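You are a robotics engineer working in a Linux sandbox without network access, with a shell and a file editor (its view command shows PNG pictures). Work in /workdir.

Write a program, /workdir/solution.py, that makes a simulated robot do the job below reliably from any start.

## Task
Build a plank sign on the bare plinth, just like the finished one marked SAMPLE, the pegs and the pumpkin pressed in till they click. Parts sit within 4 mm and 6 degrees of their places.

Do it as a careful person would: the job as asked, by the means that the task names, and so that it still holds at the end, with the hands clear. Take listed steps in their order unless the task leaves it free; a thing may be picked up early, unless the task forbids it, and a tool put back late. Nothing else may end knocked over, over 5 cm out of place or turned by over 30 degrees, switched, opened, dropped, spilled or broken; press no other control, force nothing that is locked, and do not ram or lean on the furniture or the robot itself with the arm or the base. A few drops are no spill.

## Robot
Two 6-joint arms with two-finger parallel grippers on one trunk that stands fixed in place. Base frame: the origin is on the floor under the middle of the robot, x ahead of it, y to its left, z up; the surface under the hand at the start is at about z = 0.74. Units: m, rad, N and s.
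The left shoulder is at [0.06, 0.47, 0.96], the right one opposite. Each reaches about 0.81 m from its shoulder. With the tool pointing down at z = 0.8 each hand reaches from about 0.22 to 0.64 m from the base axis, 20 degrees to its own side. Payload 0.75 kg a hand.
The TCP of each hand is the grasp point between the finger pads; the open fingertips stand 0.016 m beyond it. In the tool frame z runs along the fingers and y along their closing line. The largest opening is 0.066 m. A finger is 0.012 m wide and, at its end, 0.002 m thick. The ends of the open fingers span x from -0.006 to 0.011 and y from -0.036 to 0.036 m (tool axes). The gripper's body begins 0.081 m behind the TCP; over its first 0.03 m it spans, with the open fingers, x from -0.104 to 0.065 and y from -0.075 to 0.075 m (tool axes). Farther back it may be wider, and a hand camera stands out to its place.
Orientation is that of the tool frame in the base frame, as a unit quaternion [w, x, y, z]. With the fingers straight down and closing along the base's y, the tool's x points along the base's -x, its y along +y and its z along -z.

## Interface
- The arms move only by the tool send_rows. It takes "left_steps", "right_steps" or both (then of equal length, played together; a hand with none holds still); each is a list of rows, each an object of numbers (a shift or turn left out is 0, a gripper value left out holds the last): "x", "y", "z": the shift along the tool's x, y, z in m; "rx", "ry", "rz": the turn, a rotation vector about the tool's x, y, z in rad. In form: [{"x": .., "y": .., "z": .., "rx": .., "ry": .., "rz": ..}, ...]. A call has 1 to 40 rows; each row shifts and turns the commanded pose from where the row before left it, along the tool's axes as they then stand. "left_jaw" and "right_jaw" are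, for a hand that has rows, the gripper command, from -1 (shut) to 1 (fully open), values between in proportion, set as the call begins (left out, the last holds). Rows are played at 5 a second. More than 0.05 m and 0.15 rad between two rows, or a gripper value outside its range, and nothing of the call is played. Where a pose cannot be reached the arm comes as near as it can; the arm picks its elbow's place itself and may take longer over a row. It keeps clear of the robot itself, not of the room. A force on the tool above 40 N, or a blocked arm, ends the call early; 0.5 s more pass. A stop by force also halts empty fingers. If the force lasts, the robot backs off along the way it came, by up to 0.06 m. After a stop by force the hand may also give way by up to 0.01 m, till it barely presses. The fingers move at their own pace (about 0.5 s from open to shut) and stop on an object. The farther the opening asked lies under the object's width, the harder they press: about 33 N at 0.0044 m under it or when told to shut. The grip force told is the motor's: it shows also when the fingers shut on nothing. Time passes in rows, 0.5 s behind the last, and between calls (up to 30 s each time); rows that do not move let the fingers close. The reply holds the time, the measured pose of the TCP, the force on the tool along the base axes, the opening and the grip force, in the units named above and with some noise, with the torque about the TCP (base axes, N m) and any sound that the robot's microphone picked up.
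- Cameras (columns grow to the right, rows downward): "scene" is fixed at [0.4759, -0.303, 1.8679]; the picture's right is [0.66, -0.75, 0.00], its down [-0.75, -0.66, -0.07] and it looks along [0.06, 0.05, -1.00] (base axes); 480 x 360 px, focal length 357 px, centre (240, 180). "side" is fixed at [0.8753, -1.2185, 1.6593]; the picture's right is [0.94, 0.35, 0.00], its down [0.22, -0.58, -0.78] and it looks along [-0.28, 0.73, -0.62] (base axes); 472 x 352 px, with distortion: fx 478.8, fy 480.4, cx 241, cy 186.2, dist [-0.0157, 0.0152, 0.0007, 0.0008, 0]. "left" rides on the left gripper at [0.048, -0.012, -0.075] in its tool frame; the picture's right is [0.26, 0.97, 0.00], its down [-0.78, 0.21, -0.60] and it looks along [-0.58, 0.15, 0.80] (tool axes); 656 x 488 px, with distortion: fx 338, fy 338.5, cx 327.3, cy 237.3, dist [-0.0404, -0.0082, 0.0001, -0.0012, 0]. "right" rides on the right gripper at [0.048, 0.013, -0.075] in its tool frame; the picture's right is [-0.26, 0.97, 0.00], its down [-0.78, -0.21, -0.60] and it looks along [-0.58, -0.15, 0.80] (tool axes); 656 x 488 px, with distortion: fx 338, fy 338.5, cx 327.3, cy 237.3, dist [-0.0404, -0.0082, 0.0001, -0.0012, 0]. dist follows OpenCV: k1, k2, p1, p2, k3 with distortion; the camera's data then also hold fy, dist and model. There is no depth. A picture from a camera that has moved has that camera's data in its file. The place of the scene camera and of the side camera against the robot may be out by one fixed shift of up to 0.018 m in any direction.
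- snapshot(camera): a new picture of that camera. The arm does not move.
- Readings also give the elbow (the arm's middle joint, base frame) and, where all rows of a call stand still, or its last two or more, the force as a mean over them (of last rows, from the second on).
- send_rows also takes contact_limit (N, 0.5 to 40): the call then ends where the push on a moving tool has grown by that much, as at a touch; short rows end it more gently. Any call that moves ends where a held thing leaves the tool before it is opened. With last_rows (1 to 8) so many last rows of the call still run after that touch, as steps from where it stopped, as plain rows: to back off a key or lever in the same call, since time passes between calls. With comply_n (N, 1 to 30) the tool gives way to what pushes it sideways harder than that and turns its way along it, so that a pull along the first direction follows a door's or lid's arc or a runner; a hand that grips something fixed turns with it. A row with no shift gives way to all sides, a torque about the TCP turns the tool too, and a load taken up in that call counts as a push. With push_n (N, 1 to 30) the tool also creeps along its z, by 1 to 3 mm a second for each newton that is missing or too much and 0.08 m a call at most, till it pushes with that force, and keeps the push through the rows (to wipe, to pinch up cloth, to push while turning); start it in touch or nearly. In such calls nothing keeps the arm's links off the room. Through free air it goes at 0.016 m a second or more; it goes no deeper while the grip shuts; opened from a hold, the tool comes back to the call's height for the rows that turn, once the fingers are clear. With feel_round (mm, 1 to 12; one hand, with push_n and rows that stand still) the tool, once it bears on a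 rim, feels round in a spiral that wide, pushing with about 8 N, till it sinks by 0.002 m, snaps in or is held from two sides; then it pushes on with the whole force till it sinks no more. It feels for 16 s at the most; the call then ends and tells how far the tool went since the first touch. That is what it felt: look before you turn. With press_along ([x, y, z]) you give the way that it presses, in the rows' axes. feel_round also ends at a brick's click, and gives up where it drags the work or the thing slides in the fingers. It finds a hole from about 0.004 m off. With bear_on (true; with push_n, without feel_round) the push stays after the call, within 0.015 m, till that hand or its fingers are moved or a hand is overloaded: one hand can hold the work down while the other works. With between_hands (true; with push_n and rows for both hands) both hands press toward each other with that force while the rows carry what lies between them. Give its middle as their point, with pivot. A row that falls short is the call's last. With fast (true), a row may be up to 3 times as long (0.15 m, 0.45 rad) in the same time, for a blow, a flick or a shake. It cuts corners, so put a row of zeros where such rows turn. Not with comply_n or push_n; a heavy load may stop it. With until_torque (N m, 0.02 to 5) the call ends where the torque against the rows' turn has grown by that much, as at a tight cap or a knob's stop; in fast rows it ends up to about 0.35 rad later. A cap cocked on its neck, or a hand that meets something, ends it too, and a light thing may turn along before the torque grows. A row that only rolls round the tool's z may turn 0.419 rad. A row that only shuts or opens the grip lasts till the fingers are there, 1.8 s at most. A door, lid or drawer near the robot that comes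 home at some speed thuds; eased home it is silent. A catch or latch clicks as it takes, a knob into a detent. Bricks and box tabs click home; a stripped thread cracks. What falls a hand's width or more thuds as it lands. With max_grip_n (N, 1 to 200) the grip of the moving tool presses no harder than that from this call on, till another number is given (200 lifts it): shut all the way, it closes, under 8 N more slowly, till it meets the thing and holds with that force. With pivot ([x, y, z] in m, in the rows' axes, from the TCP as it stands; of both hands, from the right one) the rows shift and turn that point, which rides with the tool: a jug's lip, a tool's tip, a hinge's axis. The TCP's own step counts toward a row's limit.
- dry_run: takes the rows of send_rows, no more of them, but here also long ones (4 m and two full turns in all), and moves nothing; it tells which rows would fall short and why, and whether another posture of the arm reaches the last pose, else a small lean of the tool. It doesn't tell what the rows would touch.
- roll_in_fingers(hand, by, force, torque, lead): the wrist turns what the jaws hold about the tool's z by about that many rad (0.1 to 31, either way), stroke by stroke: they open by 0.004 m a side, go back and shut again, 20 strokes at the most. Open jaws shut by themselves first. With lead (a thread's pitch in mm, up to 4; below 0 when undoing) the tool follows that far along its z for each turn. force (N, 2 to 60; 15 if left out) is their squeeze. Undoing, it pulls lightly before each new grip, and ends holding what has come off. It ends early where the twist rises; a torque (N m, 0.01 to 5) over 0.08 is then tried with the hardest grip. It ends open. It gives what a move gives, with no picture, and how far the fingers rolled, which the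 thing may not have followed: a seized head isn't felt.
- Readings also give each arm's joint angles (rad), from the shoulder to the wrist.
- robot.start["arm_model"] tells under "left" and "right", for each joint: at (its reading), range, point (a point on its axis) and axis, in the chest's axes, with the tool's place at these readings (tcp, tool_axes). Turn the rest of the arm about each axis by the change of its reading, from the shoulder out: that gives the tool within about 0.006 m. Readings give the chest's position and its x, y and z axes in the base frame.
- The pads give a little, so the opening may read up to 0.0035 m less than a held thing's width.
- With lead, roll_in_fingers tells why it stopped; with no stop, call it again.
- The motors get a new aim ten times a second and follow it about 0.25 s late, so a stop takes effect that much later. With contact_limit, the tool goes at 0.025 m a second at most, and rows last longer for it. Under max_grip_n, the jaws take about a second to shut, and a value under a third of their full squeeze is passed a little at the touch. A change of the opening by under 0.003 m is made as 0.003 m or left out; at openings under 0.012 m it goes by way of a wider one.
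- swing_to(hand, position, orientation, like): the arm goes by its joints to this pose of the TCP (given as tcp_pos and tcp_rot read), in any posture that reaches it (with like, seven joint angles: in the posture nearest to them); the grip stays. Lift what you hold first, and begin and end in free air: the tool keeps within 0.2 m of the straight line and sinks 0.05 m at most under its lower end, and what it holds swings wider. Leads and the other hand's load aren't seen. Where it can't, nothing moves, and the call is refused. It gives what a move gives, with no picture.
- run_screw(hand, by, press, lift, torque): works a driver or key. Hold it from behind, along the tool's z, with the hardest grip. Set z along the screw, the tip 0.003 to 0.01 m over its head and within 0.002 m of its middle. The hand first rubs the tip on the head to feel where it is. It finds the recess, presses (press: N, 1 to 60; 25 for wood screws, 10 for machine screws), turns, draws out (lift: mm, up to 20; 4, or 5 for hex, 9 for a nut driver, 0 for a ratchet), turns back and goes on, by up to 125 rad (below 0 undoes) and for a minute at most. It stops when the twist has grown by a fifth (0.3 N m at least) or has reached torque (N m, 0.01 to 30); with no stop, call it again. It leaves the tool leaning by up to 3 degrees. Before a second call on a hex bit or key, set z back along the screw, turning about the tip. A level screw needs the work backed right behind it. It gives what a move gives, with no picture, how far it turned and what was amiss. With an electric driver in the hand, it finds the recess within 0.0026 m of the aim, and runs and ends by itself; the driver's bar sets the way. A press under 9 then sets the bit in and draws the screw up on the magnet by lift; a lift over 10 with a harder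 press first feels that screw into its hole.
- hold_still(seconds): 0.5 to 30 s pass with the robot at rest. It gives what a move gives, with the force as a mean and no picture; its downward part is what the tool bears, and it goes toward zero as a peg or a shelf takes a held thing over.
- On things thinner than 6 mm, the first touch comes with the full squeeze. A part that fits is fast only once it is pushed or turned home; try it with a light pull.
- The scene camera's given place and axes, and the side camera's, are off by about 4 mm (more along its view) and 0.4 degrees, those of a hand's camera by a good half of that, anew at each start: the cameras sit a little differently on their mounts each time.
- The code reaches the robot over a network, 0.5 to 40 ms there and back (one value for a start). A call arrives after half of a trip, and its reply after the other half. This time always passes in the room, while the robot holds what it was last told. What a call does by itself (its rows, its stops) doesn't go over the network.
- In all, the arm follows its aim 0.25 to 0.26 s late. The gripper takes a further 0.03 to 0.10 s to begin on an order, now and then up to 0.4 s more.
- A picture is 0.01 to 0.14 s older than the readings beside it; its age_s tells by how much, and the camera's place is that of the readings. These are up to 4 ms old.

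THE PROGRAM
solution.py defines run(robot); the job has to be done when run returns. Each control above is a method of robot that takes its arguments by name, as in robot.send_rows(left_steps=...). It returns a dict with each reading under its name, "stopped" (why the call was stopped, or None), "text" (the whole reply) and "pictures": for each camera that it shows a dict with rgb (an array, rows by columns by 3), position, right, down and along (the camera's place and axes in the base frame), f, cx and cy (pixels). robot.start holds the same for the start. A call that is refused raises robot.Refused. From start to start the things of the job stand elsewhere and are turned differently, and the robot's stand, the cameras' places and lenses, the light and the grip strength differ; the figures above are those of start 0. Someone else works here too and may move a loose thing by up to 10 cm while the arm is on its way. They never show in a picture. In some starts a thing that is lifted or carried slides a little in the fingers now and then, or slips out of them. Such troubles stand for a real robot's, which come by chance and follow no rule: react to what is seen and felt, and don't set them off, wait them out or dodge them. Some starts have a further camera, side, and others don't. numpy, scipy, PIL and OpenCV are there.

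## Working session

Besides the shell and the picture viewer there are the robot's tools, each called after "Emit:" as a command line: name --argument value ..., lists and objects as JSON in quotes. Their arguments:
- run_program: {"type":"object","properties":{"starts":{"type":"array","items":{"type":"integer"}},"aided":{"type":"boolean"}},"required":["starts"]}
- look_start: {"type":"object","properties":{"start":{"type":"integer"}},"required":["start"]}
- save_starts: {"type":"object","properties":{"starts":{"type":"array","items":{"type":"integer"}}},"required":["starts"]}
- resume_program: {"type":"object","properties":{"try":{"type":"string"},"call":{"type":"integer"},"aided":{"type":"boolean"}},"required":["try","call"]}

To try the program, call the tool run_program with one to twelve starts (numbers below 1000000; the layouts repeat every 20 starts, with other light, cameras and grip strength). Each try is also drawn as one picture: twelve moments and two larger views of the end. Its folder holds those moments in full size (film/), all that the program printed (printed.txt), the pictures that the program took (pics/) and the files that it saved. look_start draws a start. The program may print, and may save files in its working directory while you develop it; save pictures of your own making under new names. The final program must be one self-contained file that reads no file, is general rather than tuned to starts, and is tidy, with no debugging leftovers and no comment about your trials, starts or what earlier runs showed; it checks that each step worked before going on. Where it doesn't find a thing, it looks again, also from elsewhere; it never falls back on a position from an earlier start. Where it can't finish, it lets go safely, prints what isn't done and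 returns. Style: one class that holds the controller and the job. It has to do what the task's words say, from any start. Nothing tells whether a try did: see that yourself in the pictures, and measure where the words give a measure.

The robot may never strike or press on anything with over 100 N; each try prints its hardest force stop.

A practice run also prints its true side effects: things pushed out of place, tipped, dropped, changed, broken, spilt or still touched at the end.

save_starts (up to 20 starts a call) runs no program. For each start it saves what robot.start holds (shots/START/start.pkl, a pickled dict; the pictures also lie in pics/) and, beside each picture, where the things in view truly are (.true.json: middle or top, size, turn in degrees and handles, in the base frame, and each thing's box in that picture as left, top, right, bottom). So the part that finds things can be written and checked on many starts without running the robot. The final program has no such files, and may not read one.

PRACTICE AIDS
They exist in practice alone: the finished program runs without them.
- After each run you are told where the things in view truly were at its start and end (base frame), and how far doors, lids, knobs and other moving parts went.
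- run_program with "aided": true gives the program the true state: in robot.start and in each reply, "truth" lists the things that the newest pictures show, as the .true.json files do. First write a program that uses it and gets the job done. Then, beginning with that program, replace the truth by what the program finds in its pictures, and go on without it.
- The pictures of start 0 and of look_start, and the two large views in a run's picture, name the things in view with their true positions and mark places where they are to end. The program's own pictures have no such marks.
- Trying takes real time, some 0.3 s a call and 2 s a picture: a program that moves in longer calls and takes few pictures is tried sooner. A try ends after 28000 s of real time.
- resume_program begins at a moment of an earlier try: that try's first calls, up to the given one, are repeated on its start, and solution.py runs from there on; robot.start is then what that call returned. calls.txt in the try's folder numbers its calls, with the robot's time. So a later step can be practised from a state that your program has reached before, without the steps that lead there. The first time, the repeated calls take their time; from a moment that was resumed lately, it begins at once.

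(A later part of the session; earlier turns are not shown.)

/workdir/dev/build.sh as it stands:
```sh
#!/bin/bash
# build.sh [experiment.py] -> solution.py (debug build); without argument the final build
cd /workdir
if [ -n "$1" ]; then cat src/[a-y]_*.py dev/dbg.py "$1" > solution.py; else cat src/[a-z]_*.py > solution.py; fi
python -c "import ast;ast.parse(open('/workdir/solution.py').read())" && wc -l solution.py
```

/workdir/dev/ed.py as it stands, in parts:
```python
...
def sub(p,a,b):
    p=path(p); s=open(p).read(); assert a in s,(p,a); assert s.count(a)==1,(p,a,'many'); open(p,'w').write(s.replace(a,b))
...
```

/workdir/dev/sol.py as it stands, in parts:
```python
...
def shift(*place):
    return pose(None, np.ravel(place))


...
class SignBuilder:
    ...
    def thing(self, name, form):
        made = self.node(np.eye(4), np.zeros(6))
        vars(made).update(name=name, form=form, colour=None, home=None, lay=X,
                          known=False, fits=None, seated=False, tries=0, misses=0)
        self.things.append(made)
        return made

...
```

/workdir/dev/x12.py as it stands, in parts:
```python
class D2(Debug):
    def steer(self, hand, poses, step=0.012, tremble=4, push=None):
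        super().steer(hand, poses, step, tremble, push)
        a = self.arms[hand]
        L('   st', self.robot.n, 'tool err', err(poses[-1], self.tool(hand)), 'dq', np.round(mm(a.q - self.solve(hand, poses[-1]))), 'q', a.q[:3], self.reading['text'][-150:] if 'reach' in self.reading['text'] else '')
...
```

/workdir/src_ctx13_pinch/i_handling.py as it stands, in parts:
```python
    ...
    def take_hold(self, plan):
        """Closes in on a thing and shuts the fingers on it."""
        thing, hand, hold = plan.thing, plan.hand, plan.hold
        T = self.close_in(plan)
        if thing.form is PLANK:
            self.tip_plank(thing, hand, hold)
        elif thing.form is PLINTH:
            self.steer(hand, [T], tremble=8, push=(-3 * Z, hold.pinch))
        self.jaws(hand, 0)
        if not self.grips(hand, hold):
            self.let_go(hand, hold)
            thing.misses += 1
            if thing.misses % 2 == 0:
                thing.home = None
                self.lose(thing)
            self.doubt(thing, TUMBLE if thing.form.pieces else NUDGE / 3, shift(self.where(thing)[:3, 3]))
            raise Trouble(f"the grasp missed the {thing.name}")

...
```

```bash
cd /workdir; grep -n "0.005" src/i_handling.py; grep -n "def take_hold" -A70 src/i_handling.py
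```

```text
31:            self.steer(hand, [T @ shift(0, 0, 0.005)], tremble=8)
105:        short = Record(**{**vars(task), "sink": task.sink + 0.005 * bool(thing.form.pieces)})
118:            self.arms[hand].free_at = self.tool(hand)[2, 3] - 0.005
170:            if self.room(hand, self.posture_for(thing, shift(0, 0, -0.005) @ T), planes, load=load) > 0:
171:                T = shift(0, 0, -0.005) @ T
255:            self.guide(thing, [shift(0, 0, 0.005) @ top, shift(0, 0, -0.006) @ top], 0.002, tremble=0)
261:            self.guide(thing, [shift(0, 0, 0.005) @ top, top], 0.002, tremble=0)
276:                self.guide(thing, [shift(aim + (depth + 0.005) * Z) @ goal], 0.002, tremble=0)
286:            aim = np.clip(aim - 0.4 * (miss - spread) * (1, 1, 0), -0.005, 0.005)
325:        self.release(plank, goal, (0.001, 0.0005, 0.001, 0.01, 0.005, 0.004), self.plinth)
334:        self.release(rail, goal, (0.0015, 0.0015, 0.0005, 0.005, 0.003, 0.015), self.plinth)
22:    def take_hold(self, plan):
23-        """Closes in on a thing and shuts the fingers on it; a finger that goes under it goes down to the table."""
24-        thing, hand, hold = plan.thing, plan.hand, plan.hold
25-        T = self.close_in(plan)
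26-        if thing.form is PLANK:
27-            self.tip_plank(thing, hand, hold)
28-        elif thing.form is PLINTH:
29-            self.steer(hand, [T], tremble=8, push=(-3 * Z, hold.pinch))
30-        elif thing.form.pieces and abs(T[2, 1]) > 0.6:
31-            self.steer(hand, [T @ shift(0, 0, 0.005)], tremble=8)
32-        self.jaws(hand, 0)
33-        if not self.grips(hand, hold):
34-            self.let_go(hand, hold)
35-            thing.misses += 1
36-            if thing.misses % 2 == 0:
37-                thing.home = None
38-                self.lose(thing)
39-            self.doubt(thing, TUMBLE if thing.form.pieces else NUDGE / 3, shift(self.where(thing)[:3, 3]))
40-            raise Trouble(f"the grasp missed the {thing.name}")
41-
42-    def tip_plank(self, plank, hand, hold):
43-        """Moves the open fingers to where a standing plank will lean when they shut, so that they don't jerk it."""
44-        T, pinch = self.where(plank), move(hold.T, hold.pinch)
45-        _, across, up = (inv(T) @ self.tool(hand))[:3, 1]
46-        lean = turn(np.arctan(up / across) * X, 0.003 * Z)
47-        step = move(T @ lean, pinch) - move(T, pinch)
48-        if np.linalg.norm(step) > 0.002:
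49-            self.steer(hand, [shift(step) @ self.tool(hand)], 0.003, tremble=8)
50-            plank.value = plank.value @ lean
51-
52-    def grips(self, hand, hold):
53-        width = self.arms[hand].width
54-        return width > EMPTY and abs(width - hold.width + 0.002) < 0.003 + 0.13 * hold.width
55-
56-    def grab(self, plan):
57-        """Takes hold of a thing, which from then on rides with the hand."""
58-        thing, hand, hold, arm = plan.thing, plan.hand, plan.hold, self.arms[plan.hand]
59-        if thing.form.pieces:
60-            self.rename(thing, plan.way @ inv(hold.T))
61-            plan.way = hold.T
62-        self.take_hold(plan)
63-        inside = inv(self.tool(hand)) @ self.where(thing)
64-        pinch = move(inside @ hold.T, hold.pinch)
65-        inside = shift(0, -pinch[1], 0) @ turn(swing((inside @ hold.T)[:3, 1], Y), pinch) @ inside
66-        self.put(thing, self.tool(hand) @ inside, SLIP + thing.form.roll, hand, self.tool(hand) @ shift(pinch))
67-        arm.held, arm.hold, thing.seated = thing, hold, False
68-
69-    def pick(self, plan):
70-        lift = self.lift_of(plan.thing)
71-        self.grab(plan)
72-        self.steer(plan.hand, [shift(0, 0, lift) @ self.tool(plan.hand)], 0.008)
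73-
74-    def let_go(self, hand, hold):
75-        """Opens the fingers and backs off."""
76-        self.jaws(hand, hold.gape)
77-        self.steer(hand, [self.tool(hand) @ hold.back], 0.01)
78-
79-    def release(self, thing, T, spread, parent=None):
80-        """Lets go of a thing, which is expected to come to rest at T."""
81-        hand, arm = thing.parent, self.arms[thing.parent]
82-        self.put(thing, T, spread, parent)
83-        arm.held = None
84-        self.let_go(hand, arm.hold)
85-
86-    def posture_for(self, thing, T):
87-        return self.solve(thing.parent, T @ inv(thing.value))
88-
89-    def guide(self, thing, poses, step=0.004, force=0, point=(0, 0, 0), tremble=8):
90-        """Moves a held thing through poses, perhaps pushing down with one of its points."""
91-        push = (-force * Z, move(thing.value, point)) if force else None
92-        self.steer(thing.parent, [T @ inv(thing.value) for T in poses], step, tremble, push)
```

```bash
cd /workdir; grep -n "def rough_grasps" -A75 src/b_shapes.py; echo -------; grep -n "def rough_grasps" -A60 src_ctx12_start/b_shapes.py
```

```text
251:def rough_grasps(form, T):
252-    """Ways to take a peg or the pumpkin at T, good enough to lay it down elsewhere.
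253-
254-    Where it lies across the hand's way, one finger goes over and one under the pumpkin's head or the peg's shaft.
255-    """
256-    found, clear = [], 0.022 + 1.3 * form.radius
257-    pinches = [(0, depth, 2 * form.radius) for depth in (0, -0.003)]
258-    if form is PEG:
259-        pinches = [(along, depth, SHAFT) for along in (0.022, 0.026, 0.03) for depth in (0.005, 0.003)]
260-    for heading, tilt in itertools.product(degrees(180, 10)[1:], np.radians([-30, -15, 0, 15, 30, 40, 43, 46, 50, 54])):
261-        axes = pointing(0 * Z, heading, tilt)[:3, :3]
262-        _, level, approach = axes.T @ T[:3, :3]
263-        for depth in (0.009, 0.005, 0.001) if abs(level[2]) < 0.83 else ():
264-            found.append(grasp(0 * Z, level, approach, 0, depth * form.radius / PEG.radius, 2 * form.radius,
265-                               3 * level[2] ** 2 + 1.2 - 120 * depth + abs(tilt) / 2))
266-            found[-1].back = shift(clear * axes[2])
267-        for side, (along, depth, width) in itertools.product((1, -1), pinches) if abs(level[2]) > 0.7 and tilt > 0.5 else ():
268-            hold = grasp(-along * Z, side * unit(np.cross(approach, Z)), approach, 0, depth, width, 3.8 - 200 * depth)
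269-            hold.gape, hold.back = width + 0.009, shift(-clear * Z)
270-            if not along or gap(FINGER, hold.T, form.planes[:1]) > 0.003:
271-                found.append(hold)
272-    return found
273-
274-
275-def thumbs(form):
276-    """Ways to set both fingertips on the head of a standing peg or pumpkin, astride its stem."""
277-    found = []
278-    for tilt in degrees(50, 10):
279-        tip = np.array([0.00375 + 0.00675 * np.clip(5 * tilt, -1, 1), 0, 0.016])
280-        T = pointing((form.half_height + 0.003) * Z, 0, tilt) @ shift(-tip)
281-        found.append(Record(T=T, pinch=tip, width=0.012, gape=0.012, back=shift(0.04 * T[2, :3]), costs=np.array([abs(tilt)]),
282-                            ways=np.array([turn(roll * Z) @ T for roll in degrees(180, 10)[1:]])))
283-    return found
284-
285-
286-for graspable in (PEG, PUMPKIN, POST, PLANK, FACE_UP, FACE_DOWN, RAIL, PLINTH):
287-    graspable.grasps = grasps(graspable)
288-PLAIN_POST.grasps = POST.grasps
-------
250:def rough_grasps(form, T):
251-    """Ways to take a peg or the pumpkin at T from above, good enough to lay it down elsewhere.
252-
253-    Where the fingers have to close along its shaft, they pass over that and take the head by its upper rim.
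254-    """
255-    found, tilts = [], np.radians([-30, -15, 0, 15, 30, 40, 46, 50, 54])
256-    for heading, tilt in itertools.product(degrees(180, 10)[1:], tilts):
257-        axes = pointing(0 * Z, heading, tilt)[:3, :3]
258-        under, closing, approach = axes.T @ T[:3, :3]
259-        along = abs(closing[2])
260-        pinches = [(0 * Z, depth * form.radius / PEG.radius, 2 * form.radius, 3 * along ** 2 + 1.2 - 120 * depth)
261-                   for depth in (0.009, 0.005, 0.001) if along < 0.83]
262-        if along > 0.88 and tilt > 0.5:
263-            pinches = [(-0.013 * under, 0.003, 2 * form.half_height + 0.001, 13 - 10 * along)]
264-        for point, depth, width, cost in pinches:
265-            found.append(grasp(point, closing, approach, 0, depth, width, cost + abs(tilt) / 2))
266-            found[-1].back = shift(axes[2] * (0.022 + 1.3 * form.radius))
267-    return found
268-
269-
270-def thumbs(form):
271-    """Ways to set both fingertips on the head of a standing peg or pumpkin, astride its stem."""
272-    found = []
273-    for tilt in degrees(50, 10):
274-        tip = np.array([0.00375 + 0.00675 * np.clip(5 * tilt, -1, 1), 0, 0.016])
275-        T = pointing((form.half_height + 0.003) * Z, 0, tilt) @ shift(-tip)
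276-        found.append(Record(T=T, pinch=tip, width=0.012, gape=0.012, back=shift(0.04 * T[2, :3]), costs=np.array([abs(tilt)]),
277-                            ways=np.array([turn(roll * Z) @ T for roll in degrees(180, 10)[1:]])))
278-    return found
279-
280-
281-for graspable in (PEG, PUMPKIN, POST, PLANK, FACE_UP, FACE_DOWN, RAIL, PLINTH):
282-    graspable.grasps = grasps(graspable)
283-PLAIN_POST.grasps = POST.grasps
```

```bash
cd /workdir/dev; cat > e_.py <<'EOF'
from ed import *
sub('i', '''        elif thing.form.pieces and abs(T[2, 1]) > 0.6:
            self.steer(hand, [T @ shift(0, 0, 0.005)], tremble=8)
''', '')
sub('i', '''"""Closes in on a thing and shuts the fingers on it; a finger that goes under it goes down to the table."""''', '''"""Closes in on a thing and shuts the fingers on it."""''')
EOF
python3 e_.py; cd ..; sed -n 1,40p src/i_handling.py; ls runs 2>/dev/null | tail -30; ls; cat dev/x2.py
```

```text
    # ------------------------------------------------------------ taking and leaving

    def close_in(self, plan):
        """Looks at a thing from just before the grasp, then brings the open fingers round it."""
        thing, hand, hold = plan.thing, plan.hand, plan.hold
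        expected = self.where(thing) @ plan.way
        self.make_way(hand, self.solve(hand, [expected] + [T @ hold.T for T in plan.poses]))
        self.look_from(hand, self.solve(hand, expected @ hold.back), hold.gape)
        if not thing.fits and not self.confirm(thing, hand):
            self.lose(thing)
        T = self.where(thing) @ plan.way
        shifted = np.linalg.norm(untwist(inv(expected) @ T) * (1, 1, 1, 0.05, 0.05, 0.05))
        if shifted > 0.012 or self.solve(hand, T)[1] > HIGHEST[1]:
            raise Trouble(f"the {thing.name} has shifted")
        self.jaws(hand, hold.gape)
        self.travel(hand, self.solve(hand, T @ hold.back))
        self.settle(hand, between(T, T @ hold.back, 0.45), hold.pinch, 0.003, tries=3)
        self.settle(hand, T, hold.pinch, 0.002, tries=3, weights=1)
        return T

    def take_hold(self, plan):
        """Closes in on a thing and shuts the fingers on it."""
        thing, hand, hold = plan.thing, plan.hand, plan.hold
        T = self.close_in(plan)
        if thing.form is PLANK:
            self.tip_plank(thing, hand, hold)
        elif thing.form is PLINTH:
            self.steer(hand, [T], tremble=8, push=(-3 * Z, hold.pinch))
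        self.jaws(hand, 0)
        if not self.grips(hand, hold):
            self.let_go(hand, hold)
            thing.misses += 1
            if thing.misses % 2 == 0:
                thing.home = None
                self.lose(thing)
            self.doubt(thing, TUMBLE if thing.form.pieces else NUDGE / 3, shift(self.where(thing)[:3, 3]))
            raise Trouble(f"the grasp missed the {thing.name}")

    def tip_plank(self, plank, hand, hold):
056_start212
056_start215
056_start216
056_start218
056_start221
057_start207
057_start208
058_start208
059_start208
060_start207
061_start207
062_start196
063_start225
063_start227
063_start228
063_start231
063_start232
063_start234
063_start236
063_start237
063_start238
063_start247
063_start248
063_start256
064_start207
065_start196
066_start196
067_start207
068_start196
069_start207
dev
pics
runs
shots
solution.py
src
src_ctx10_start
src_ctx11_start
src_ctx12_start
src_ctx13_pinch
src_ctx8_start
src_ctx9_start
start0

FILM = False
def run(robot):
    guarded(robot, lambda b: b.run())
```

```bash
cd /workdir; bash dev/build.sh dev/x2.py; wc solution.py; cp -r src src_ctx14_start
```

```text
2625 solution.py
  2625  16489 139483 solution.py
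```

Emit:
run_program --starts '[260,261,262,263,264,266,267,269,270,273,276,279]' --aided true

```text
start 260: the program ran to its end; ended at 1223 s after 447 calls; force stops 0; side effects: none; picture: runs/070_start260/film.png
truly, at the start (base frame, m): bare sign plinth middle [0.633, -0.251, 0.753], turned 167.0 degrees; grooved post middle [0.547, -0.42, 0.856], turned 178.0 degrees; grooved post middle [0.544, -0.51, 0.856], turned -92.0 degrees; green plank middle [0.445, 0.119, 0.764], turned -116.0 degrees; orange plank middle [0.538, 0.073, 0.764], turned -116.0 degrees; white plank middle [0.352, 0.165, 0.764], turned -116.0 degrees; red plank middle [0.492, 0.096, 0.764], turned -116.0 degrees; yellow plank middle [0.398, 0.142, 0.764], turned -116.0 degrees; sign cap rail middle [0.423, -0.215, 0.748], turned 103.0 degrees; cream pumpkin peg middle [0.335, -0.114, 0.754], turned 62.0 degrees; cream pumpkin peg middle [0.445, -0.678, 0.754], turned -60.0 degrees; orange wooden pumpkin middle [0.371, -0.27, 0.758], turned -170.0 degrees; plank rack middle [0.445, 0.119, 0.746], turned -116.0 degrees; post and peg rack middle [0.496, -0.464, 0.758], turned -92.0 degrees; finished sample sign middle [0.801, 0.1, 0.867], turned -50.0 degrees
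truly, at the end (base frame, m): bare sign plinth middle [0.345, -0.034, 0.753], turned 151.0 degrees; grooved post middle [0.247, -0.004, 0.846], turned -29.0 degrees; grooved post middle [0.422, -0.102, 0.846], turned 151.0 degrees; green plank middle [0.335, -0.053, 0.784], turned 151.0 degrees; orange plank middle [0.335, -0.053, 0.82], turned 151.0 degrees; white plank middle [0.334, -0.053, 0.856], turned 151.0 degrees; red plank middle [0.334, -0.053, 0.892], turned 151.0 degrees; yellow plank middle [0.334, -0.053, 0.928], turned 151.0 degrees; sign cap rail middle [0.335, -0.054, 0.955], turned 151.0 degrees; cream pumpkin peg middle [0.425, -0.104, 0.962], turned -68.0 degrees; cream pumpkin peg middle [0.244, -0.002, 0.962], turned -180.0 degrees; orange wooden pumpkin middle [0.284, 0.03, 0.777], turned -28.0 degrees; post and peg rack middle [0.496, -0.464, 0.758], turned -92.0 degrees
The sign is built.
["431:the peg doesn't click"]
calls 447 sim 1223 real 1850 cpu 155

start 261: the program ran to its end; ended at 1039 s after 384 calls; force stops 0; side effects: none; picture: runs/070_start261/film.png
truly, at the start (base frame, m): bare sign plinth middle [0.584, -0.041, 0.753], turned -1.0 degrees; grooved post middle [0.421, -0.238, 0.856], turned -172.0 degrees; grooved post middle [0.434, -0.327, 0.856], turned -82.0 degrees; green plank middle [0.475, 0.261, 0.764], turned -88.0 degrees; orange plank middle [0.579, 0.265, 0.764], turned -88.0 degrees; white plank middle [0.371, 0.256, 0.764], turned -88.0 degrees; red plank middle [0.527, 0.263, 0.764], turned -88.0 degrees; yellow plank middle [0.423, 0.259, 0.764], turned -88.0 degrees; sign cap rail middle [0.364, 0.004, 0.748], turned -72.0 degrees; cream pumpkin peg middle [0.539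, -0.467, 0.754], turned -149.0 degrees; cream pumpkin peg middle [0.305, -0.369, 0.774], turned 99.0 degrees; orange wooden pumpkin middle [0.271, -0.313, 0.762], turned -38.0 degrees; post and peg rack middle [0.378, -0.289, 0.758], turned -82.0 degrees; plank rack middle [0.475, 0.261, 0.746], turned -88.0 degrees
truly, at the end (base frame, m): bare sign plinth middle [0.353, 0.017, 0.753], turned 1.0 degrees; grooved post middle [0.253, 0.038, 0.846], turned 1.0 degrees; grooved post middle [0.453, 0.041, 0.846], turned -179.0 degrees; green plank middle [0.353, 0.04, 0.784], turned 1.0 degrees; orange plank middle [0.354, 0.039, 0.82], turned 1.0 degrees; white plank middle [0.354, 0.039, 0.856], turned 1.0 degrees; red plank middle [0.353, 0.039, 0.892], turned 1.0 degrees; yellow plank middle [0.353, 0.039, 0.928], turned 1.0 degrees; sign cap rail middle [0.353, 0.04, 0.955], turned -179.0 degrees; cream pumpkin peg middle [0.249, 0.037, 0.962], turned -37.0 degrees; cream pumpkin peg middle [0.457, 0.041, 0.962], turned 10.0 degrees; orange wooden pumpkin middle [0.439, -0.007, 0.777], turned 158.0 degrees
The sign is built.
['187:the plank has shifted']
calls 384 sim 1039 real 1590 cpu 115

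start 262: the program ran to its end; ended at 1184 s after 447 calls; force stops 0; side effects: none; picture: runs/070_start262/film.png
truly, at the start (base frame, m): bare sign plinth middle [0.637, 0.091, 0.753], turned -5.0 degrees; grooved post middle [0.606, -0.154, 0.856], turned 157.0 degrees; grooved post middle [0.572, -0.237, 0.856], turned -113.0 degrees; green plank middle [0.506, 0.375, 0.764], turned -77.0 degrees; orange plank middle [0.607, 0.398, 0.764], turned -77.0 degrees; white plank middle [0.404, 0.353, 0.764], turned -77.0 degrees; red plank middle [0.557, 0.387, 0.764], turned -77.0 degrees; yellow plank middle [0.455, 0.364, 0.764], turned -77.0 degrees; sign cap rail middle [0.32, 0.077, 0.748], turned 27.0 degrees; cream pumpkin peg middle [0.363, -0.111, 0.754], turned -135.0 degrees; cream pumpkin peg middle [0.31, -0.261, 0.754], turned 20.0 degrees; orange wooden pumpkin middle [0.256, 0.051, 0.778], turned 159.0 degrees; plank rack middle [0.506, 0.375, 0.746], turned -77.0 degrees; post and peg rack middle [0.543, -0.176, 0.758], turned -113.0 degrees; finished sample sign middle [0.759, 0.39, 0.867], turned -78.0 degrees
truly, at the end (base frame, m): bare sign plinth middle [0.355, 0.027, 0.753], turned 24.0 degrees; grooved post middle [0.438, 0.087, 0.846], turned -156.0 degrees; grooved post middle [0.255, 0.006, 0.846], turned 24.0 degrees; green plank middle [0.346, 0.046, 0.784], turned 24.0 degrees; orange plank middle [0.346, 0.046, 0.82], turned 24.0 degrees; white plank middle [0.346, 0.046, 0.856], turned 24.0 degrees; red plank middle [0.346, 0.046, 0.892], turned 24.0 degrees; yellow plank middle [0.346, 0.046, 0.928], turned 24.0 degrees; sign cap rail middle [0.346, 0.046, 0.955], turned -156.0 degrees; cream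 pumpkin peg middle [0.442, 0.088, 0.962], turned -76.0 degrees; cream pumpkin peg middle [0.251, 0.005, 0.962], turned -82.0 degrees; orange wooden pumpkin middle [0.444, 0.037, 0.777], turned -168.0 degrees
The sign is built.
["128:the pumpkin doesn't click", '135:the pumpkin is not where it should be']
calls 447 sim 1184 real 1680 cpu 120

start 263: the program ran to its end; ended at 993 s after 380 calls; force stops 0; side effects: none; picture: runs/070_start263/film.png
truly, at the start (base frame, m): bare sign plinth middle [0.693, -0.223, 0.753], turned -130.0 degrees; grooved post middle [0.435, -0.421, 0.856], turned -157.0 degrees; grooved post middle [0.47, -0.504, 0.856], turned -67.0 degrees; green plank middle [0.503, 0.124, 0.764], turned -85.0 degrees; orange plank middle [0.606, 0.133, 0.764], turned -85.0 degrees; white plank middle [0.399, 0.115, 0.764], turned -85.0 degrees; red plank middle [0.554, 0.128, 0.764], turned -85.0 degrees; yellow plank middle [0.451, 0.12, 0.764], turned -85.0 degrees; sign cap rail middle [0.498, -0.184, 0.748], turned -95.0 degrees; cream pumpkin peg middle [0.366, -0.045, 0.754], turned 124.0 degrees; cream pumpkin peg middle [0.588, -0.448, 0.754], turned -8.0 degrees; orange wooden pumpkin middle [0.416, -0.266, 0.762], turned -62.0 degrees; plank rack middle [0.503, 0.124, 0.746], turned -85.0 degrees; finished sample sign middle [0.779, 0.083, 0.867], turned -76.0 degrees
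truly, at the end (base frame, m): bare sign plinth middle [0.337, -0.095, 0.753], turned -40.0 degrees; grooved post middle [0.429, -0.142, 0.846], turned 140.0 degrees; grooved post middle [0.275, -0.013, 0.846], turned -40.0 degrees; green plank middle [0.352, -0.078, 0.784], turned -40.0 degrees; orange plank middle [0.352, -0.078, 0.82], turned -40.0 degrees; white plank middle [0.352, -0.078, 0.856], turned -40.0 degrees; red plank middle [0.352, -0.079, 0.892], turned -40.0 degrees; yellow plank middle [0.352, -0.079, 0.928], turned -40.0 degrees; sign cap rail middle [0.352, -0.078, 0.955], turned -40.0 degrees; cream pumpkin peg middle [0.272, -0.011, 0.962], turned -114.0 degrees; cream pumpkin peg middle [0.432, -0.145, 0.962], turned 141.0 degrees; orange wooden pumpkin middle [0.386, -0.169, 0.777], turned -55.0 degrees; post and peg rack middle [0.406, -0.482, 0.758], turned -67.0 degrees
The sign is built.
[]
calls 380 sim 993 real 1460 cpu 103

start 264: the program ran to its end; ended at 1010 s after 367 calls; force stops 0; side effects: none; picture: runs/070_start264/film.png
truly, at the start (base frame, m): bare sign plinth middle [0.567, -0.079, 0.753], turned -76.0 degrees; grooved post middle [0.516, -0.357, 0.856], turned -179.0 degrees; grooved post middle [0.518, -0.447, 0.856], turned -89.0 degrees; green plank middle [0.527, 0.235, 0.764], turned -76.0 degrees; orange plank middle [0.628, 0.26, 0.764], turned -76.0 degrees; white plank middle [0.426, 0.21, 0.764], turned -76.0 degrees; red plank middle [0.577, 0.248, 0.764], turned -76.0 degrees; yellow plank middle [0.476, 0.223, 0.764], turned -76.0 degrees; sign cap rail middle [0.339, -0.125, 0.748], turned 132.0 degrees; cream pumpkin peg middle [0.31, -0.349, 0.754], turned 20.0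 degrees; cream pumpkin peg middle [0.55, -0.294, 0.754], turned 113.0 degrees; orange wooden pumpkin middle [0.501, -0.547, 0.762], turned 4.0 degrees; post and peg rack middle [0.467, -0.403, 0.758], turned -89.0 degrees; plank rack middle [0.527, 0.235, 0.746], turned -76.0 degrees
truly, at the end (base frame, m): bare sign plinth middle [0.366, -0.005, 0.753], turned -11.0 degrees; grooved post middle [0.272, 0.036, 0.846], turned -11.0 degrees; grooved post middle [0.468, -0.004, 0.846], turned 169.0 degrees; green plank middle [0.371, 0.015, 0.784], turned -11.0 degrees; orange plank middle [0.371, 0.016, 0.82], turned -11.0 degrees; white plank middle [0.371, 0.015, 0.856], turned -11.0 degrees; red plank middle [0.371, 0.016, 0.892], turned -12.0 degrees; yellow plank middle [0.371, 0.015, 0.928], turned -11.0 degrees; sign cap rail middle [0.37, 0.017, 0.955], turned 168.0 degrees; cream pumpkin peg middle [0.268, 0.037, 0.962], turned -148.0 degrees; cream pumpkin peg middle [0.472, -0.005, 0.962], turned -85.0 degrees; orange wooden pumpkin middle [0.444, -0.048, 0.777], turned -65.0 degrees; post and peg rack middle [0.467, -0.403, 0.758], turned -89.0 degrees
The sign is built.
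[]
calls 367 sim 1010 real 1487 cpu 110

start 266: the program ran to its end; ended at 1117 s after 398 calls; force stops 0; side effects: none; picture: runs/070_start266/film.png
truly, at the start (base frame, m): bare sign plinth middle [0.58, -0.11, 0.753], turned 60.0 degrees; grooved post middle [0.485, -0.361, 0.856], turned -179.0 degrees; grooved post middle [0.487, -0.451, 0.856], turned -89.0 degrees; green plank middle [0.502, 0.213, 0.764], turned -86.0 degrees; orange plank middle [0.606, 0.219, 0.764], turned -86.0 degrees; white plank middle [0.398, 0.206, 0.764], turned -86.0 degrees; red plank middle [0.554, 0.216, 0.764], turned -86.0 degrees; yellow plank middle [0.45, 0.209, 0.764], turned -86.0 degrees; sign cap rail middle [0.32, -0.057, 0.748], turned -123.0 degrees; cream pumpkin peg middle [0.327, -0.254, 0.754], turned 148.0 degrees; cream pumpkin peg middle [0.653, -0.416, 0.754], turned -168.0 degrees; orange wooden pumpkin middle [0.329, -0.537, 0.762], turned -127.0 degrees; post and peg rack middle [0.436, -0.407, 0.758], turned -89.0 degrees; plank rack middle [0.502, 0.213, 0.746], turned -86.0 degrees
truly, at the end (base frame, m): bare sign plinth middle [0.287, 0.044, 0.753], turned 90.0 degrees; grooved post middle [0.266, 0.144, 0.846], turned -91.0 degrees; grooved post middle [0.264, -0.056, 0.846], turned 90.0 degrees; green plank middle [0.265, 0.044, 0.784], turned 89.0 degrees; orange plank middle [0.265, 0.045, 0.82], turned 89.0 degrees; white plank middle [0.265, 0.044, 0.856], turned 89.0 degrees; red plank middle [0.265, 0.044, 0.892], turned 89.0 degrees; yellow plank middle [0.265, 0.044, 0.928], turned 89.0 degrees; sign cap rail middle [0.264, 0.044, 0.955], turned 89.0 degrees; cream pumpkin peg middle [0.264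, -0.06, 0.962], turned -74.0 degrees; cream pumpkin peg middle [0.266, 0.148, 0.962], turned -159.0 degrees; orange wooden pumpkin middle [0.314, 0.129, 0.777], turned -106.0 degrees; post and peg rack middle [0.436, -0.407, 0.758], turned -89.0 degrees
The sign is built.
['69:the plinth is not where it should be']
calls 398 sim 1117 real 1688 cpu 133

start 267: the program ran to its end; ended at 1090 s after 399 calls; force stops 0; side effects: none; picture: runs/070_start267/film.png
truly, at the start (base frame, m): bare sign plinth middle [0.465, 0.094, 0.753], turned 0.0 degrees; grooved post middle [0.397, -0.252, 0.856], turned -158.0 degrees; grooved post middle [0.431, -0.336, 0.856], turned -68.0 degrees; green plank middle [0.456, 0.31, 0.764], turned -77.0 degrees; orange plank middle [0.558, 0.333, 0.764], turned -77.0 degrees; white plank middle [0.355, 0.288, 0.764], turned -77.0 degrees; red plank middle [0.507, 0.322, 0.764], turned -77.0 degrees; yellow plank middle [0.406, 0.299, 0.764], turned -77.0 degrees; sign cap rail middle [0.3, -0.066, 0.748], turned 140.0 degrees; cream pumpkin peg middle [0.59, -0.124, 0.754], turned 167.0 degrees; cream pumpkin peg middle [0.487, -0.09, 0.754], turned 167.0 degrees; orange wooden pumpkin middle [0.68, -0.07, 0.762], turned -65.0 degrees; plank rack middle [0.456, 0.31, 0.746], turned -77.0 degrees; post and peg rack middle [0.368, -0.313, 0.758], turned -68.0 degrees
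truly, at the end (base frame, m): bare sign plinth middle [0.365, 0.037, 0.753], turned 2.0 degrees; grooved post middle [0.264, 0.057, 0.846], turned 1.0 degrees; grooved post middle [0.464, 0.062, 0.846], turned -178.0 degrees; green plank middle [0.363, 0.06, 0.784], turned 2.0 degrees; orange plank middle [0.363, 0.059, 0.82], turned 2.0 degrees; white plank middle [0.363, 0.059, 0.856], turned 2.0 degrees; red plank middle [0.363, 0.059, 0.892], turned 2.0 degrees; yellow plank middle [0.363, 0.059, 0.928], turned 2.0 degrees; sign cap rail middle [0.364, 0.059, 0.955], turned -178.0 degrees; cream pumpkin peg middle [0.26, 0.056, 0.962], turned -38.0 degrees; cream pumpkin peg middle [0.468, 0.062, 0.962], turned -93.0 degrees; orange wooden pumpkin middle [0.45, 0.014, 0.777], turned -161.0 degrees
The sign is built.
['72:the pumpkin is not where it should be', "79:the pumpkin can't be moved to a better place", '156:the pumpkin has shifted', '160:the pumpkin has shifted']
calls 399 sim 1090 real 1600 cpu 124

start 269: the program ran to its end; ended at 1023 s after 374 calls; force stops 0; side effects: none; picture: runs/070_start269/film.png
truly, at the start (base frame, m): bare sign plinth middle [0.627, -0.101, 0.753], turned 91.0 degrees; grooved post middle [0.617, -0.313, 0.856], turned 178.0 degrees; grooved post middle [0.614, -0.403, 0.856], turned -92.0 degrees; green plank middle [0.539, 0.232, 0.764], turned -76.0 degrees; orange plank middle [0.64, 0.258, 0.764], turned -76.0 degrees; white plank middle [0.439, 0.207, 0.764], turned -76.0 degrees; red plank middle [0.59, 0.245, 0.764], turned -76.0 degrees; yellow plank middle [0.489, 0.22, 0.764], turned -76.0 degrees; sign cap rail middle [0.295, -0.19, 0.748], turned 74.0 degrees; cream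 pumpkin peg middle [0.389, -0.153, 0.754], turned -166.0 degrees; cream pumpkin peg middle [0.5, -0.458, 0.774], turned -56.0 degrees; orange wooden pumpkin middle [0.5, -0.207, 0.762], turned 48.0 degrees; plank rack middle [0.539, 0.232, 0.746], turned -76.0 degrees; post and peg rack middle [0.565, -0.356, 0.758], turned -92.0 degrees
truly, at the end (base frame, m): bare sign plinth middle [0.382, -0.021, 0.753], turned -9.0 degrees; grooved post middle [0.485, -0.015, 0.846], turned 171.0 degrees; grooved post middle [0.287, 0.016, 0.846], turned -9.0 degrees; green plank middle [0.385, 0.001, 0.784], turned -9.0 degrees; orange plank middle [0.386, 0.0, 0.82], turned -9.0 degrees; white plank middle [0.387, 0.0, 0.856], turned -9.0 degrees; red plank middle [0.387, 0.001, 0.892], turned -9.0 degrees; yellow plank middle [0.386, 0.0, 0.928], turned -9.0 degrees; sign cap rail middle [0.385, 0.001, 0.955], turned 171.0 degrees; cream pumpkin peg middle [0.489, -0.016, 0.963], turned -133.0 degrees; cream pumpkin peg middle [0.283, 0.017, 0.962], turned 76.0 degrees; orange wooden pumpkin middle [0.462, -0.06, 0.777], turned -168.0 degrees
The sign is built.
['80:the pumpkin has shifted']
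calls 374 sim 1023 real 1457 cpu 106

start 270: the program ran to its end; ended at 1027 s after 362 calls; force stops 0; side effects: none; picture: runs/070_start270/film.png
truly, at the start (base frame, m): bare sign plinth middle [0.596, -0.111, 0.753], turned -172.0 degrees; grooved post middle [0.535, -0.355, 0.856], turned 180.0 degrees; grooved post middle [0.535, -0.445, 0.856], turned -90.0 degrees; green plank middle [0.455, 0.094, 0.764], turned -95.0 degrees; orange plank middle [0.559, 0.085, 0.764], turned -95.0 degrees; white plank middle [0.351, 0.102, 0.764], turned -95.0 degrees; red plank middle [0.507, 0.089, 0.764], turned -95.0 degrees; yellow plank middle [0.403, 0.098, 0.764], turned -95.0 degrees; sign cap rail middle [0.571, -0.255, 0.748], turned 179.0 degrees; cream pumpkin peg middle [0.332, -0.303, 0.754], turned -166.0 degrees; cream pumpkin peg middle [0.497, -0.537, 0.754], turned -9.0 degrees; orange wooden pumpkin middle [0.326, -0.19, 0.762], turned -117.0 degrees; plank rack middle [0.455, 0.094, 0.746], turned -95.0 degrees; post and peg rack middle [0.485, -0.4, 0.758], turned -90.0 degrees
truly, at the end (base frame, m): bare sign plinth middle [0.259, 0.054, 0.753], turned 89.0 degrees; grooved post middle [0.24, 0.154, 0.846], turned -91.0 degrees; grooved post middle [0.235, -0.046, 0.846], turned 89.0 degrees; green plank middle [0.237, 0.054, 0.784], turned 88.0 degrees; orange plank middle [0.237, 0.054, 0.82], turned 89.0 degrees; white plank middle [0.237, 0.054, 0.856], turned 89.0 degrees; red plank middle [0.237, 0.055, 0.892], turned 89.0 degrees; yellow plank middle [0.237, 0.055, 0.928], turned 89.0 degrees; sign cap rail middle [0.238, 0.055, 0.955], turned -91.0 degrees; cream pumpkin peg middle [0.24, 0.158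, 0.962], turned -170.0 degrees; cream pumpkin peg middle [0.235, -0.049, 0.962], turned 177.0 degrees; orange wooden pumpkin middle [0.287, 0.138, 0.777], turned -125.0 degrees
The sign is built.
[]
calls 362 sim 1027 real 1529 cpu 126

start 273: the program ran to its end; ended at 1107 s after 398 calls; force stops 0; side effects: none; picture: runs/070_start273/film.png
truly, at the start (base frame, m): bare sign plinth middle [0.574, 0.047, 0.753], turned 123.0 degrees; grooved post middle [0.596, -0.2, 0.856], turned -153.0 degrees; grooved post middle [0.637, -0.28, 0.856], turned -63.0 degrees; green plank middle [0.511, 0.335, 0.764], turned -97.0 degrees; orange plank middle [0.614, 0.323, 0.764], turned -97.0 degrees; white plank middle [0.408, 0.348, 0.764], turned -97.0 degrees; red plank middle [0.563, 0.329, 0.764], turned -97.0 degrees; yellow plank middle [0.46, 0.342, 0.764], turned -97.0 degrees; sign cap rail middle [0.279, 0.079, 0.748], turned 94.0 degrees; cream pumpkin peg middle [0.267, -0.23, 0.754], turned -116.0 degrees; cream pumpkin peg middle [0.396, 0.05, 0.754], turned 126.0 degrees; orange wooden pumpkin middle [0.372, -0.126, 0.762], turned 170.0 degrees; plank rack middle [0.511, 0.335, 0.746], turned -97.0 degrees
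truly, at the end (base frame, m): bare sign plinth middle [0.285, 0.048, 0.753], turned 90.0 degrees; grooved post middle [0.263, 0.148, 0.846], turned -90.0 degrees; grooved post middle [0.263, -0.052, 0.846], turned 90.0 degrees; green plank middle [0.263, 0.048, 0.784], turned 90.0 degrees; orange plank middle [0.263, 0.048, 0.82], turned 90.0 degrees; white plank middle [0.263, 0.048, 0.856], turned 90.0 degrees; red plank middle [0.263, 0.049, 0.892], turned 90.0 degrees; yellow plank middle [0.263, 0.049, 0.928], turned 90.0 degrees; sign cap rail middle [0.263, 0.048, 0.955], turned 90.0 degrees; cream pumpkin peg middle [0.263, -0.056, 0.962], turned -92.0 degrees; cream pumpkin peg middle [0.263, 0.152, 0.962], turned 17.0 degrees; orange wooden pumpkin middle [0.311, 0.133, 0.777], turned -82.0 degrees
The sign is built.
["141:the pumpkin doesn't click"]
calls 398 sim 1106 real 1588 cpu 118

start 276: the program ran to its end; ended at 1150 s after 428 calls; force stops 0; side effects: none; picture: runs/070_start276/film.png
truly, at the start (base frame, m): bare sign plinth middle [0.369, 0.279, 0.753], turned 84.0 degrees; grooved post middle [0.527, -0.227, 0.856], turned 172.0 degrees; grooved post middle [0.515, -0.316, 0.856], turned -98.0 degrees; green plank middle [0.625, 0.364, 0.764], turned -100.0 degrees; orange plank middle [0.727, 0.345, 0.764], turned -100.0 degrees; white plank middle [0.522, 0.383, 0.764], turned -100.0 degrees; red plank middle [0.676, 0.354, 0.764], turned -100.0 degrees; yellow plank middle [0.573, 0.373, 0.764], turned -100.0 degrees; sign cap rail middle [0.526, 0.045, 0.748], turned 172.0 degrees; cream pumpkin peg middle [0.249, -0.212, 0.754], turned -140.0 degrees; cream pumpkin peg middle [0.704, -0.137, 0.754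], turned 6.0 degrees; orange wooden pumpkin middle [0.595, -0.058, 0.762], turned -174.0 degrees; plank rack middle [0.625, 0.364, 0.746], turned -100.0 degrees; post and peg rack middle [0.472, -0.265, 0.758], turned -98.0 degrees
truly, at the end (base frame, m): bare sign plinth middle [0.309, 0.07, 0.753], turned 92.0 degrees; grooved post middle [0.284, 0.17, 0.846], turned -88.0 degrees; grooved post middle [0.29, -0.03, 0.846], turned 92.0 degrees; green plank middle [0.288, 0.069, 0.784], turned 92.0 degrees; orange plank middle [0.287, 0.07, 0.82], turned 92.0 degrees; white plank middle [0.288, 0.07, 0.856], turned 92.0 degrees; red plank middle [0.287, 0.07, 0.892], turned 92.0 degrees; yellow plank middle [0.287, 0.07, 0.928], turned 92.0 degrees; sign cap rail middle [0.288, 0.071, 0.955], turned 92.0 degrees; cream pumpkin peg middle [0.284, 0.174, 0.962], turned -163.0 degrees; cream pumpkin peg middle [0.29, -0.034, 0.962], turned 12.0 degrees; orange wooden pumpkin middle [0.333, 0.156, 0.777], turned -59.0 degrees
The sign is built.
['115:the pumpkin has shifted', '340:the grasp missed the peg', '343:the peg has shifted']
calls 428 sim 1150 real 1722 cpu 145

start 279: the program ran to its end; ended at 992 s after 375 calls; force stops 0; side effects: none; picture: runs/070_start279/film.png
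truly, at the start (base frame, m): bare sign plinth middle [0.553, 0.012, 0.753], turned -90.0 degrees; grooved post middle [0.516, -0.232, 0.856], turned -175.0 degrees; grooved post middle [0.523, -0.322, 0.856], turned -85.0 degrees; green plank middle [0.41, 0.298, 0.764], turned -82.0 degrees; orange plank middle [0.513, 0.313, 0.764], turned -82.0 degrees; white plank middle [0.307, 0.283, 0.764], turned -82.0 degrees; red plank middle [0.462, 0.305, 0.764], turned -82.0 degrees; yellow plank middle [0.359, 0.29, 0.764], turned -82.0 degrees; sign cap rail middle [0.38, 0.004, 0.748], turned -55.0 degrees; cream pumpkin peg middle [0.615, -0.349, 0.754], turned -93.0 degrees; cream pumpkin peg middle [0.248, -0.165, 0.754], turned 78.0 degrees; orange wooden pumpkin middle [0.279, -0.059, 0.762], turned 20.0 degrees; post and peg rack middle [0.47, -0.281, 0.758], turned -85.0 degrees; plank rack middle [0.41, 0.298, 0.746], turned -82.0 degrees
truly, at the end (base frame, m): bare sign plinth middle [0.363, 0.071, 0.753], turned -178.0 degrees; grooved post middle [0.463, 0.052, 0.846], turned -178.0 degrees; grooved post middle [0.263, 0.046, 0.846], turned 2.0 degrees; green plank middle [0.363, 0.049, 0.784], turned -178.0 degrees; orange plank middle [0.363, 0.049, 0.82], turned -178.0 degrees; white plank middle [0.363, 0.049, 0.856], turned -178.0 degrees; red plank middle [0.364, 0.049, 0.892], turned -178.0 degrees; yellow plank middle [0.363, 0.049, 0.928], turned -178.0 degrees; sign cap rail middle [0.364, 0.049, 0.955], turned 2.0 degrees; cream pumpkin peg middle [0.259, 0.046, 0.962], turned -131.0 degrees; cream pumpkin peg middle [0.467, 0.053, 0.962], turned -73.0 degrees; orange wooden pumpkin middle [0.277, 0.094, 0.777], turned -142.0 degrees
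The sign is built.
[]
calls 375 sim 992 real 1472 cpu 118
```

View /workdir/runs/070_start276/film.png

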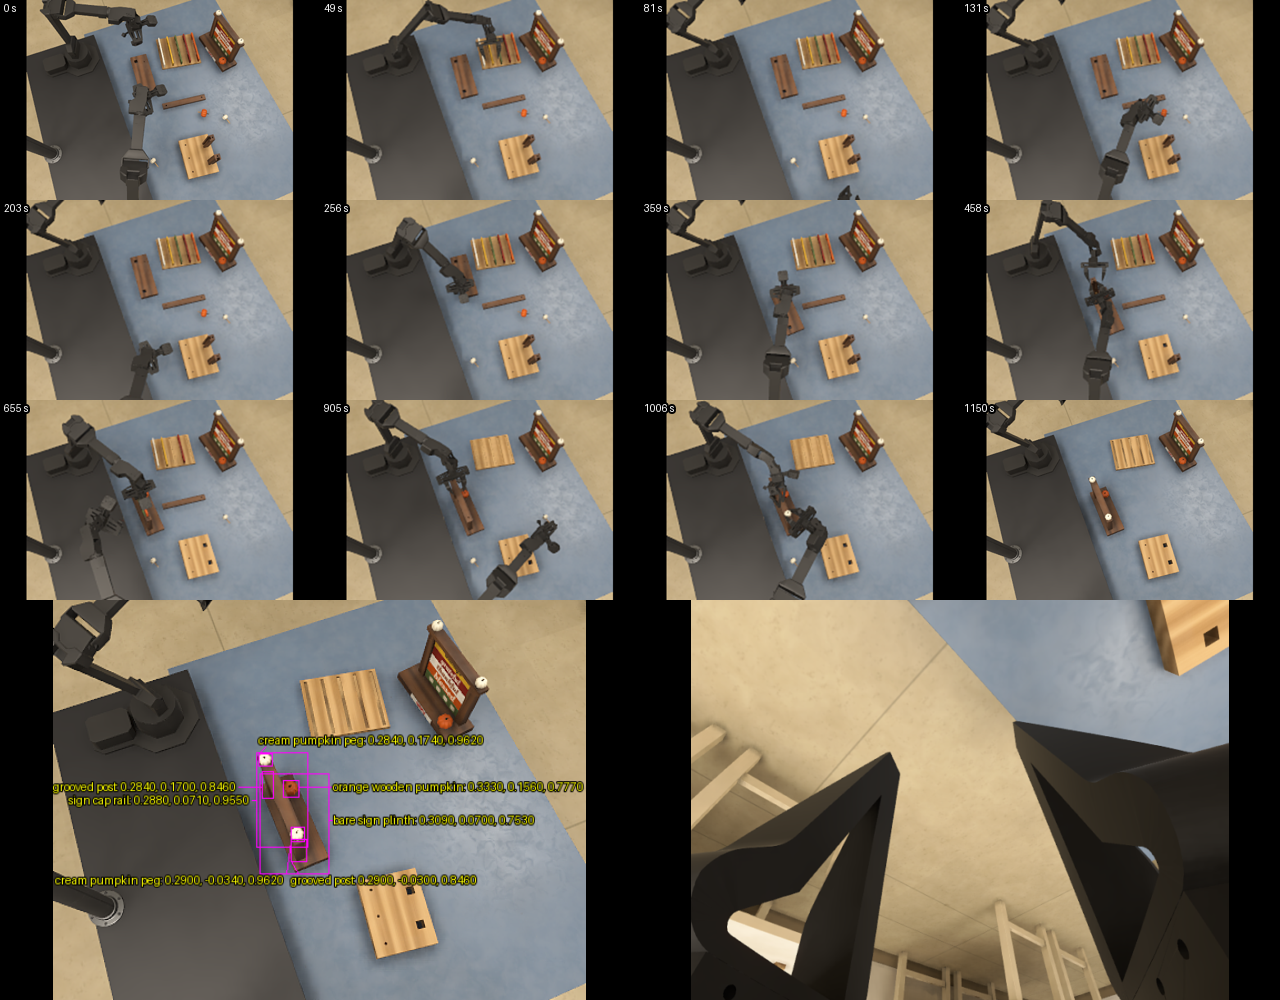

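```bash
cd /workdir; bash dev/build.sh; wc solution.py; wc -c src/*.py; cat src/a_geometry.py | head -60
```

```text
2443 solution.py
  2443  15516 130646 solution.py
  6744 src/a_geometry.py
 15779 src/b_shapes.py
  7747 src/c_pictures.py
  7380 src/d_state.py
 22406 src/e_seeing.py
 14227 src/f_moving.py
 11757 src/g_survey.py
 16193 src/h_planning.py
 21297 src/i_handling.py
  7069 src/j_job.py
    47 src/z_run.py
130646 total
"""Builds the plank sign on the bare plinth with two soft arms and their cameras.

A Kalman filter holds the poses of all things and the errors of arms and cameras;
every picture updates it by fitting the things' edges. A small planner picks grasps,
viewpoints and paths from that estimate, and each step is checked before the next.
"""
import itertools
import re
from types import SimpleNamespace as Record

import cv2
import numpy as np
from scipy.optimize import linear_sum_assignment
from scipy.sparse import csr_matrix
from scipy.sparse.csgraph import dijkstra
from scipy.spatial import ConvexHull
from scipy.spatial.transform import Rotation

X, Y, Z = np.eye(3)
HANDS = ("left", "right")
OTHER = {"left": "right", "right": "left"}
TABLE = 0.74
CELL, MAP_CORNER, MAP_SIZE = 0.004, (0, -0.8), (400, 260)
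SLACK = np.array([0.0005] * 3 + [0.002] * 3)
NUDGE = np.array([0.01, 0.01, 0, 0, 0, 0.08])
PLAY = np.array([0.002, 0.002, 0.002, 0.02, 0.02, 0.03])
LEAN = np.array([0.002, 0.001, 0.0005, 0.05, 0.005, 0.005])
SLIP = np.array([0.003, 0.0003, 0.003, 0.005, 0.06, 0.005])
SLIDE = np.array([0.008, 0.0005, 0.008, 0.01, 0.2, 0.01])
ROLL = np.array([0, 0, 0, 0.06, 0, 0.06])
TUMBLE = np.array([0.004, 0.004, 0.005, 0.2, 0.2, 0.2])
RACK_PULL, FAR_PLANK, FAR_SLIDE, TIPPED = 0.038, 2.9, 0.075, 0.38
GOOD_FIT, FAIR_FIT, ROUGH, BLOCKED, HOPELESS = 0.7, 0.6, 0.0005, 8.0, 20


class Trouble(Exception):
    """A step didn't work."""


class Blocked(Trouble):
    """A step can't work as things stand."""


def among(thing, things):
    return any(thing is other for other in things)


# ---------------------------------------------------------------- rigid motions

def unit(v):
    v = np.asarray(v, float)
    return v / np.maximum(np.linalg.norm(v, axis=-1, keepdims=True), 1e-12)


def wrap(angle):
    return (angle + np.pi) % (2 * np.pi) - np.pi


def pose(axes=None, place=(0, 0, 0)):
    T = np.eye(4)
```

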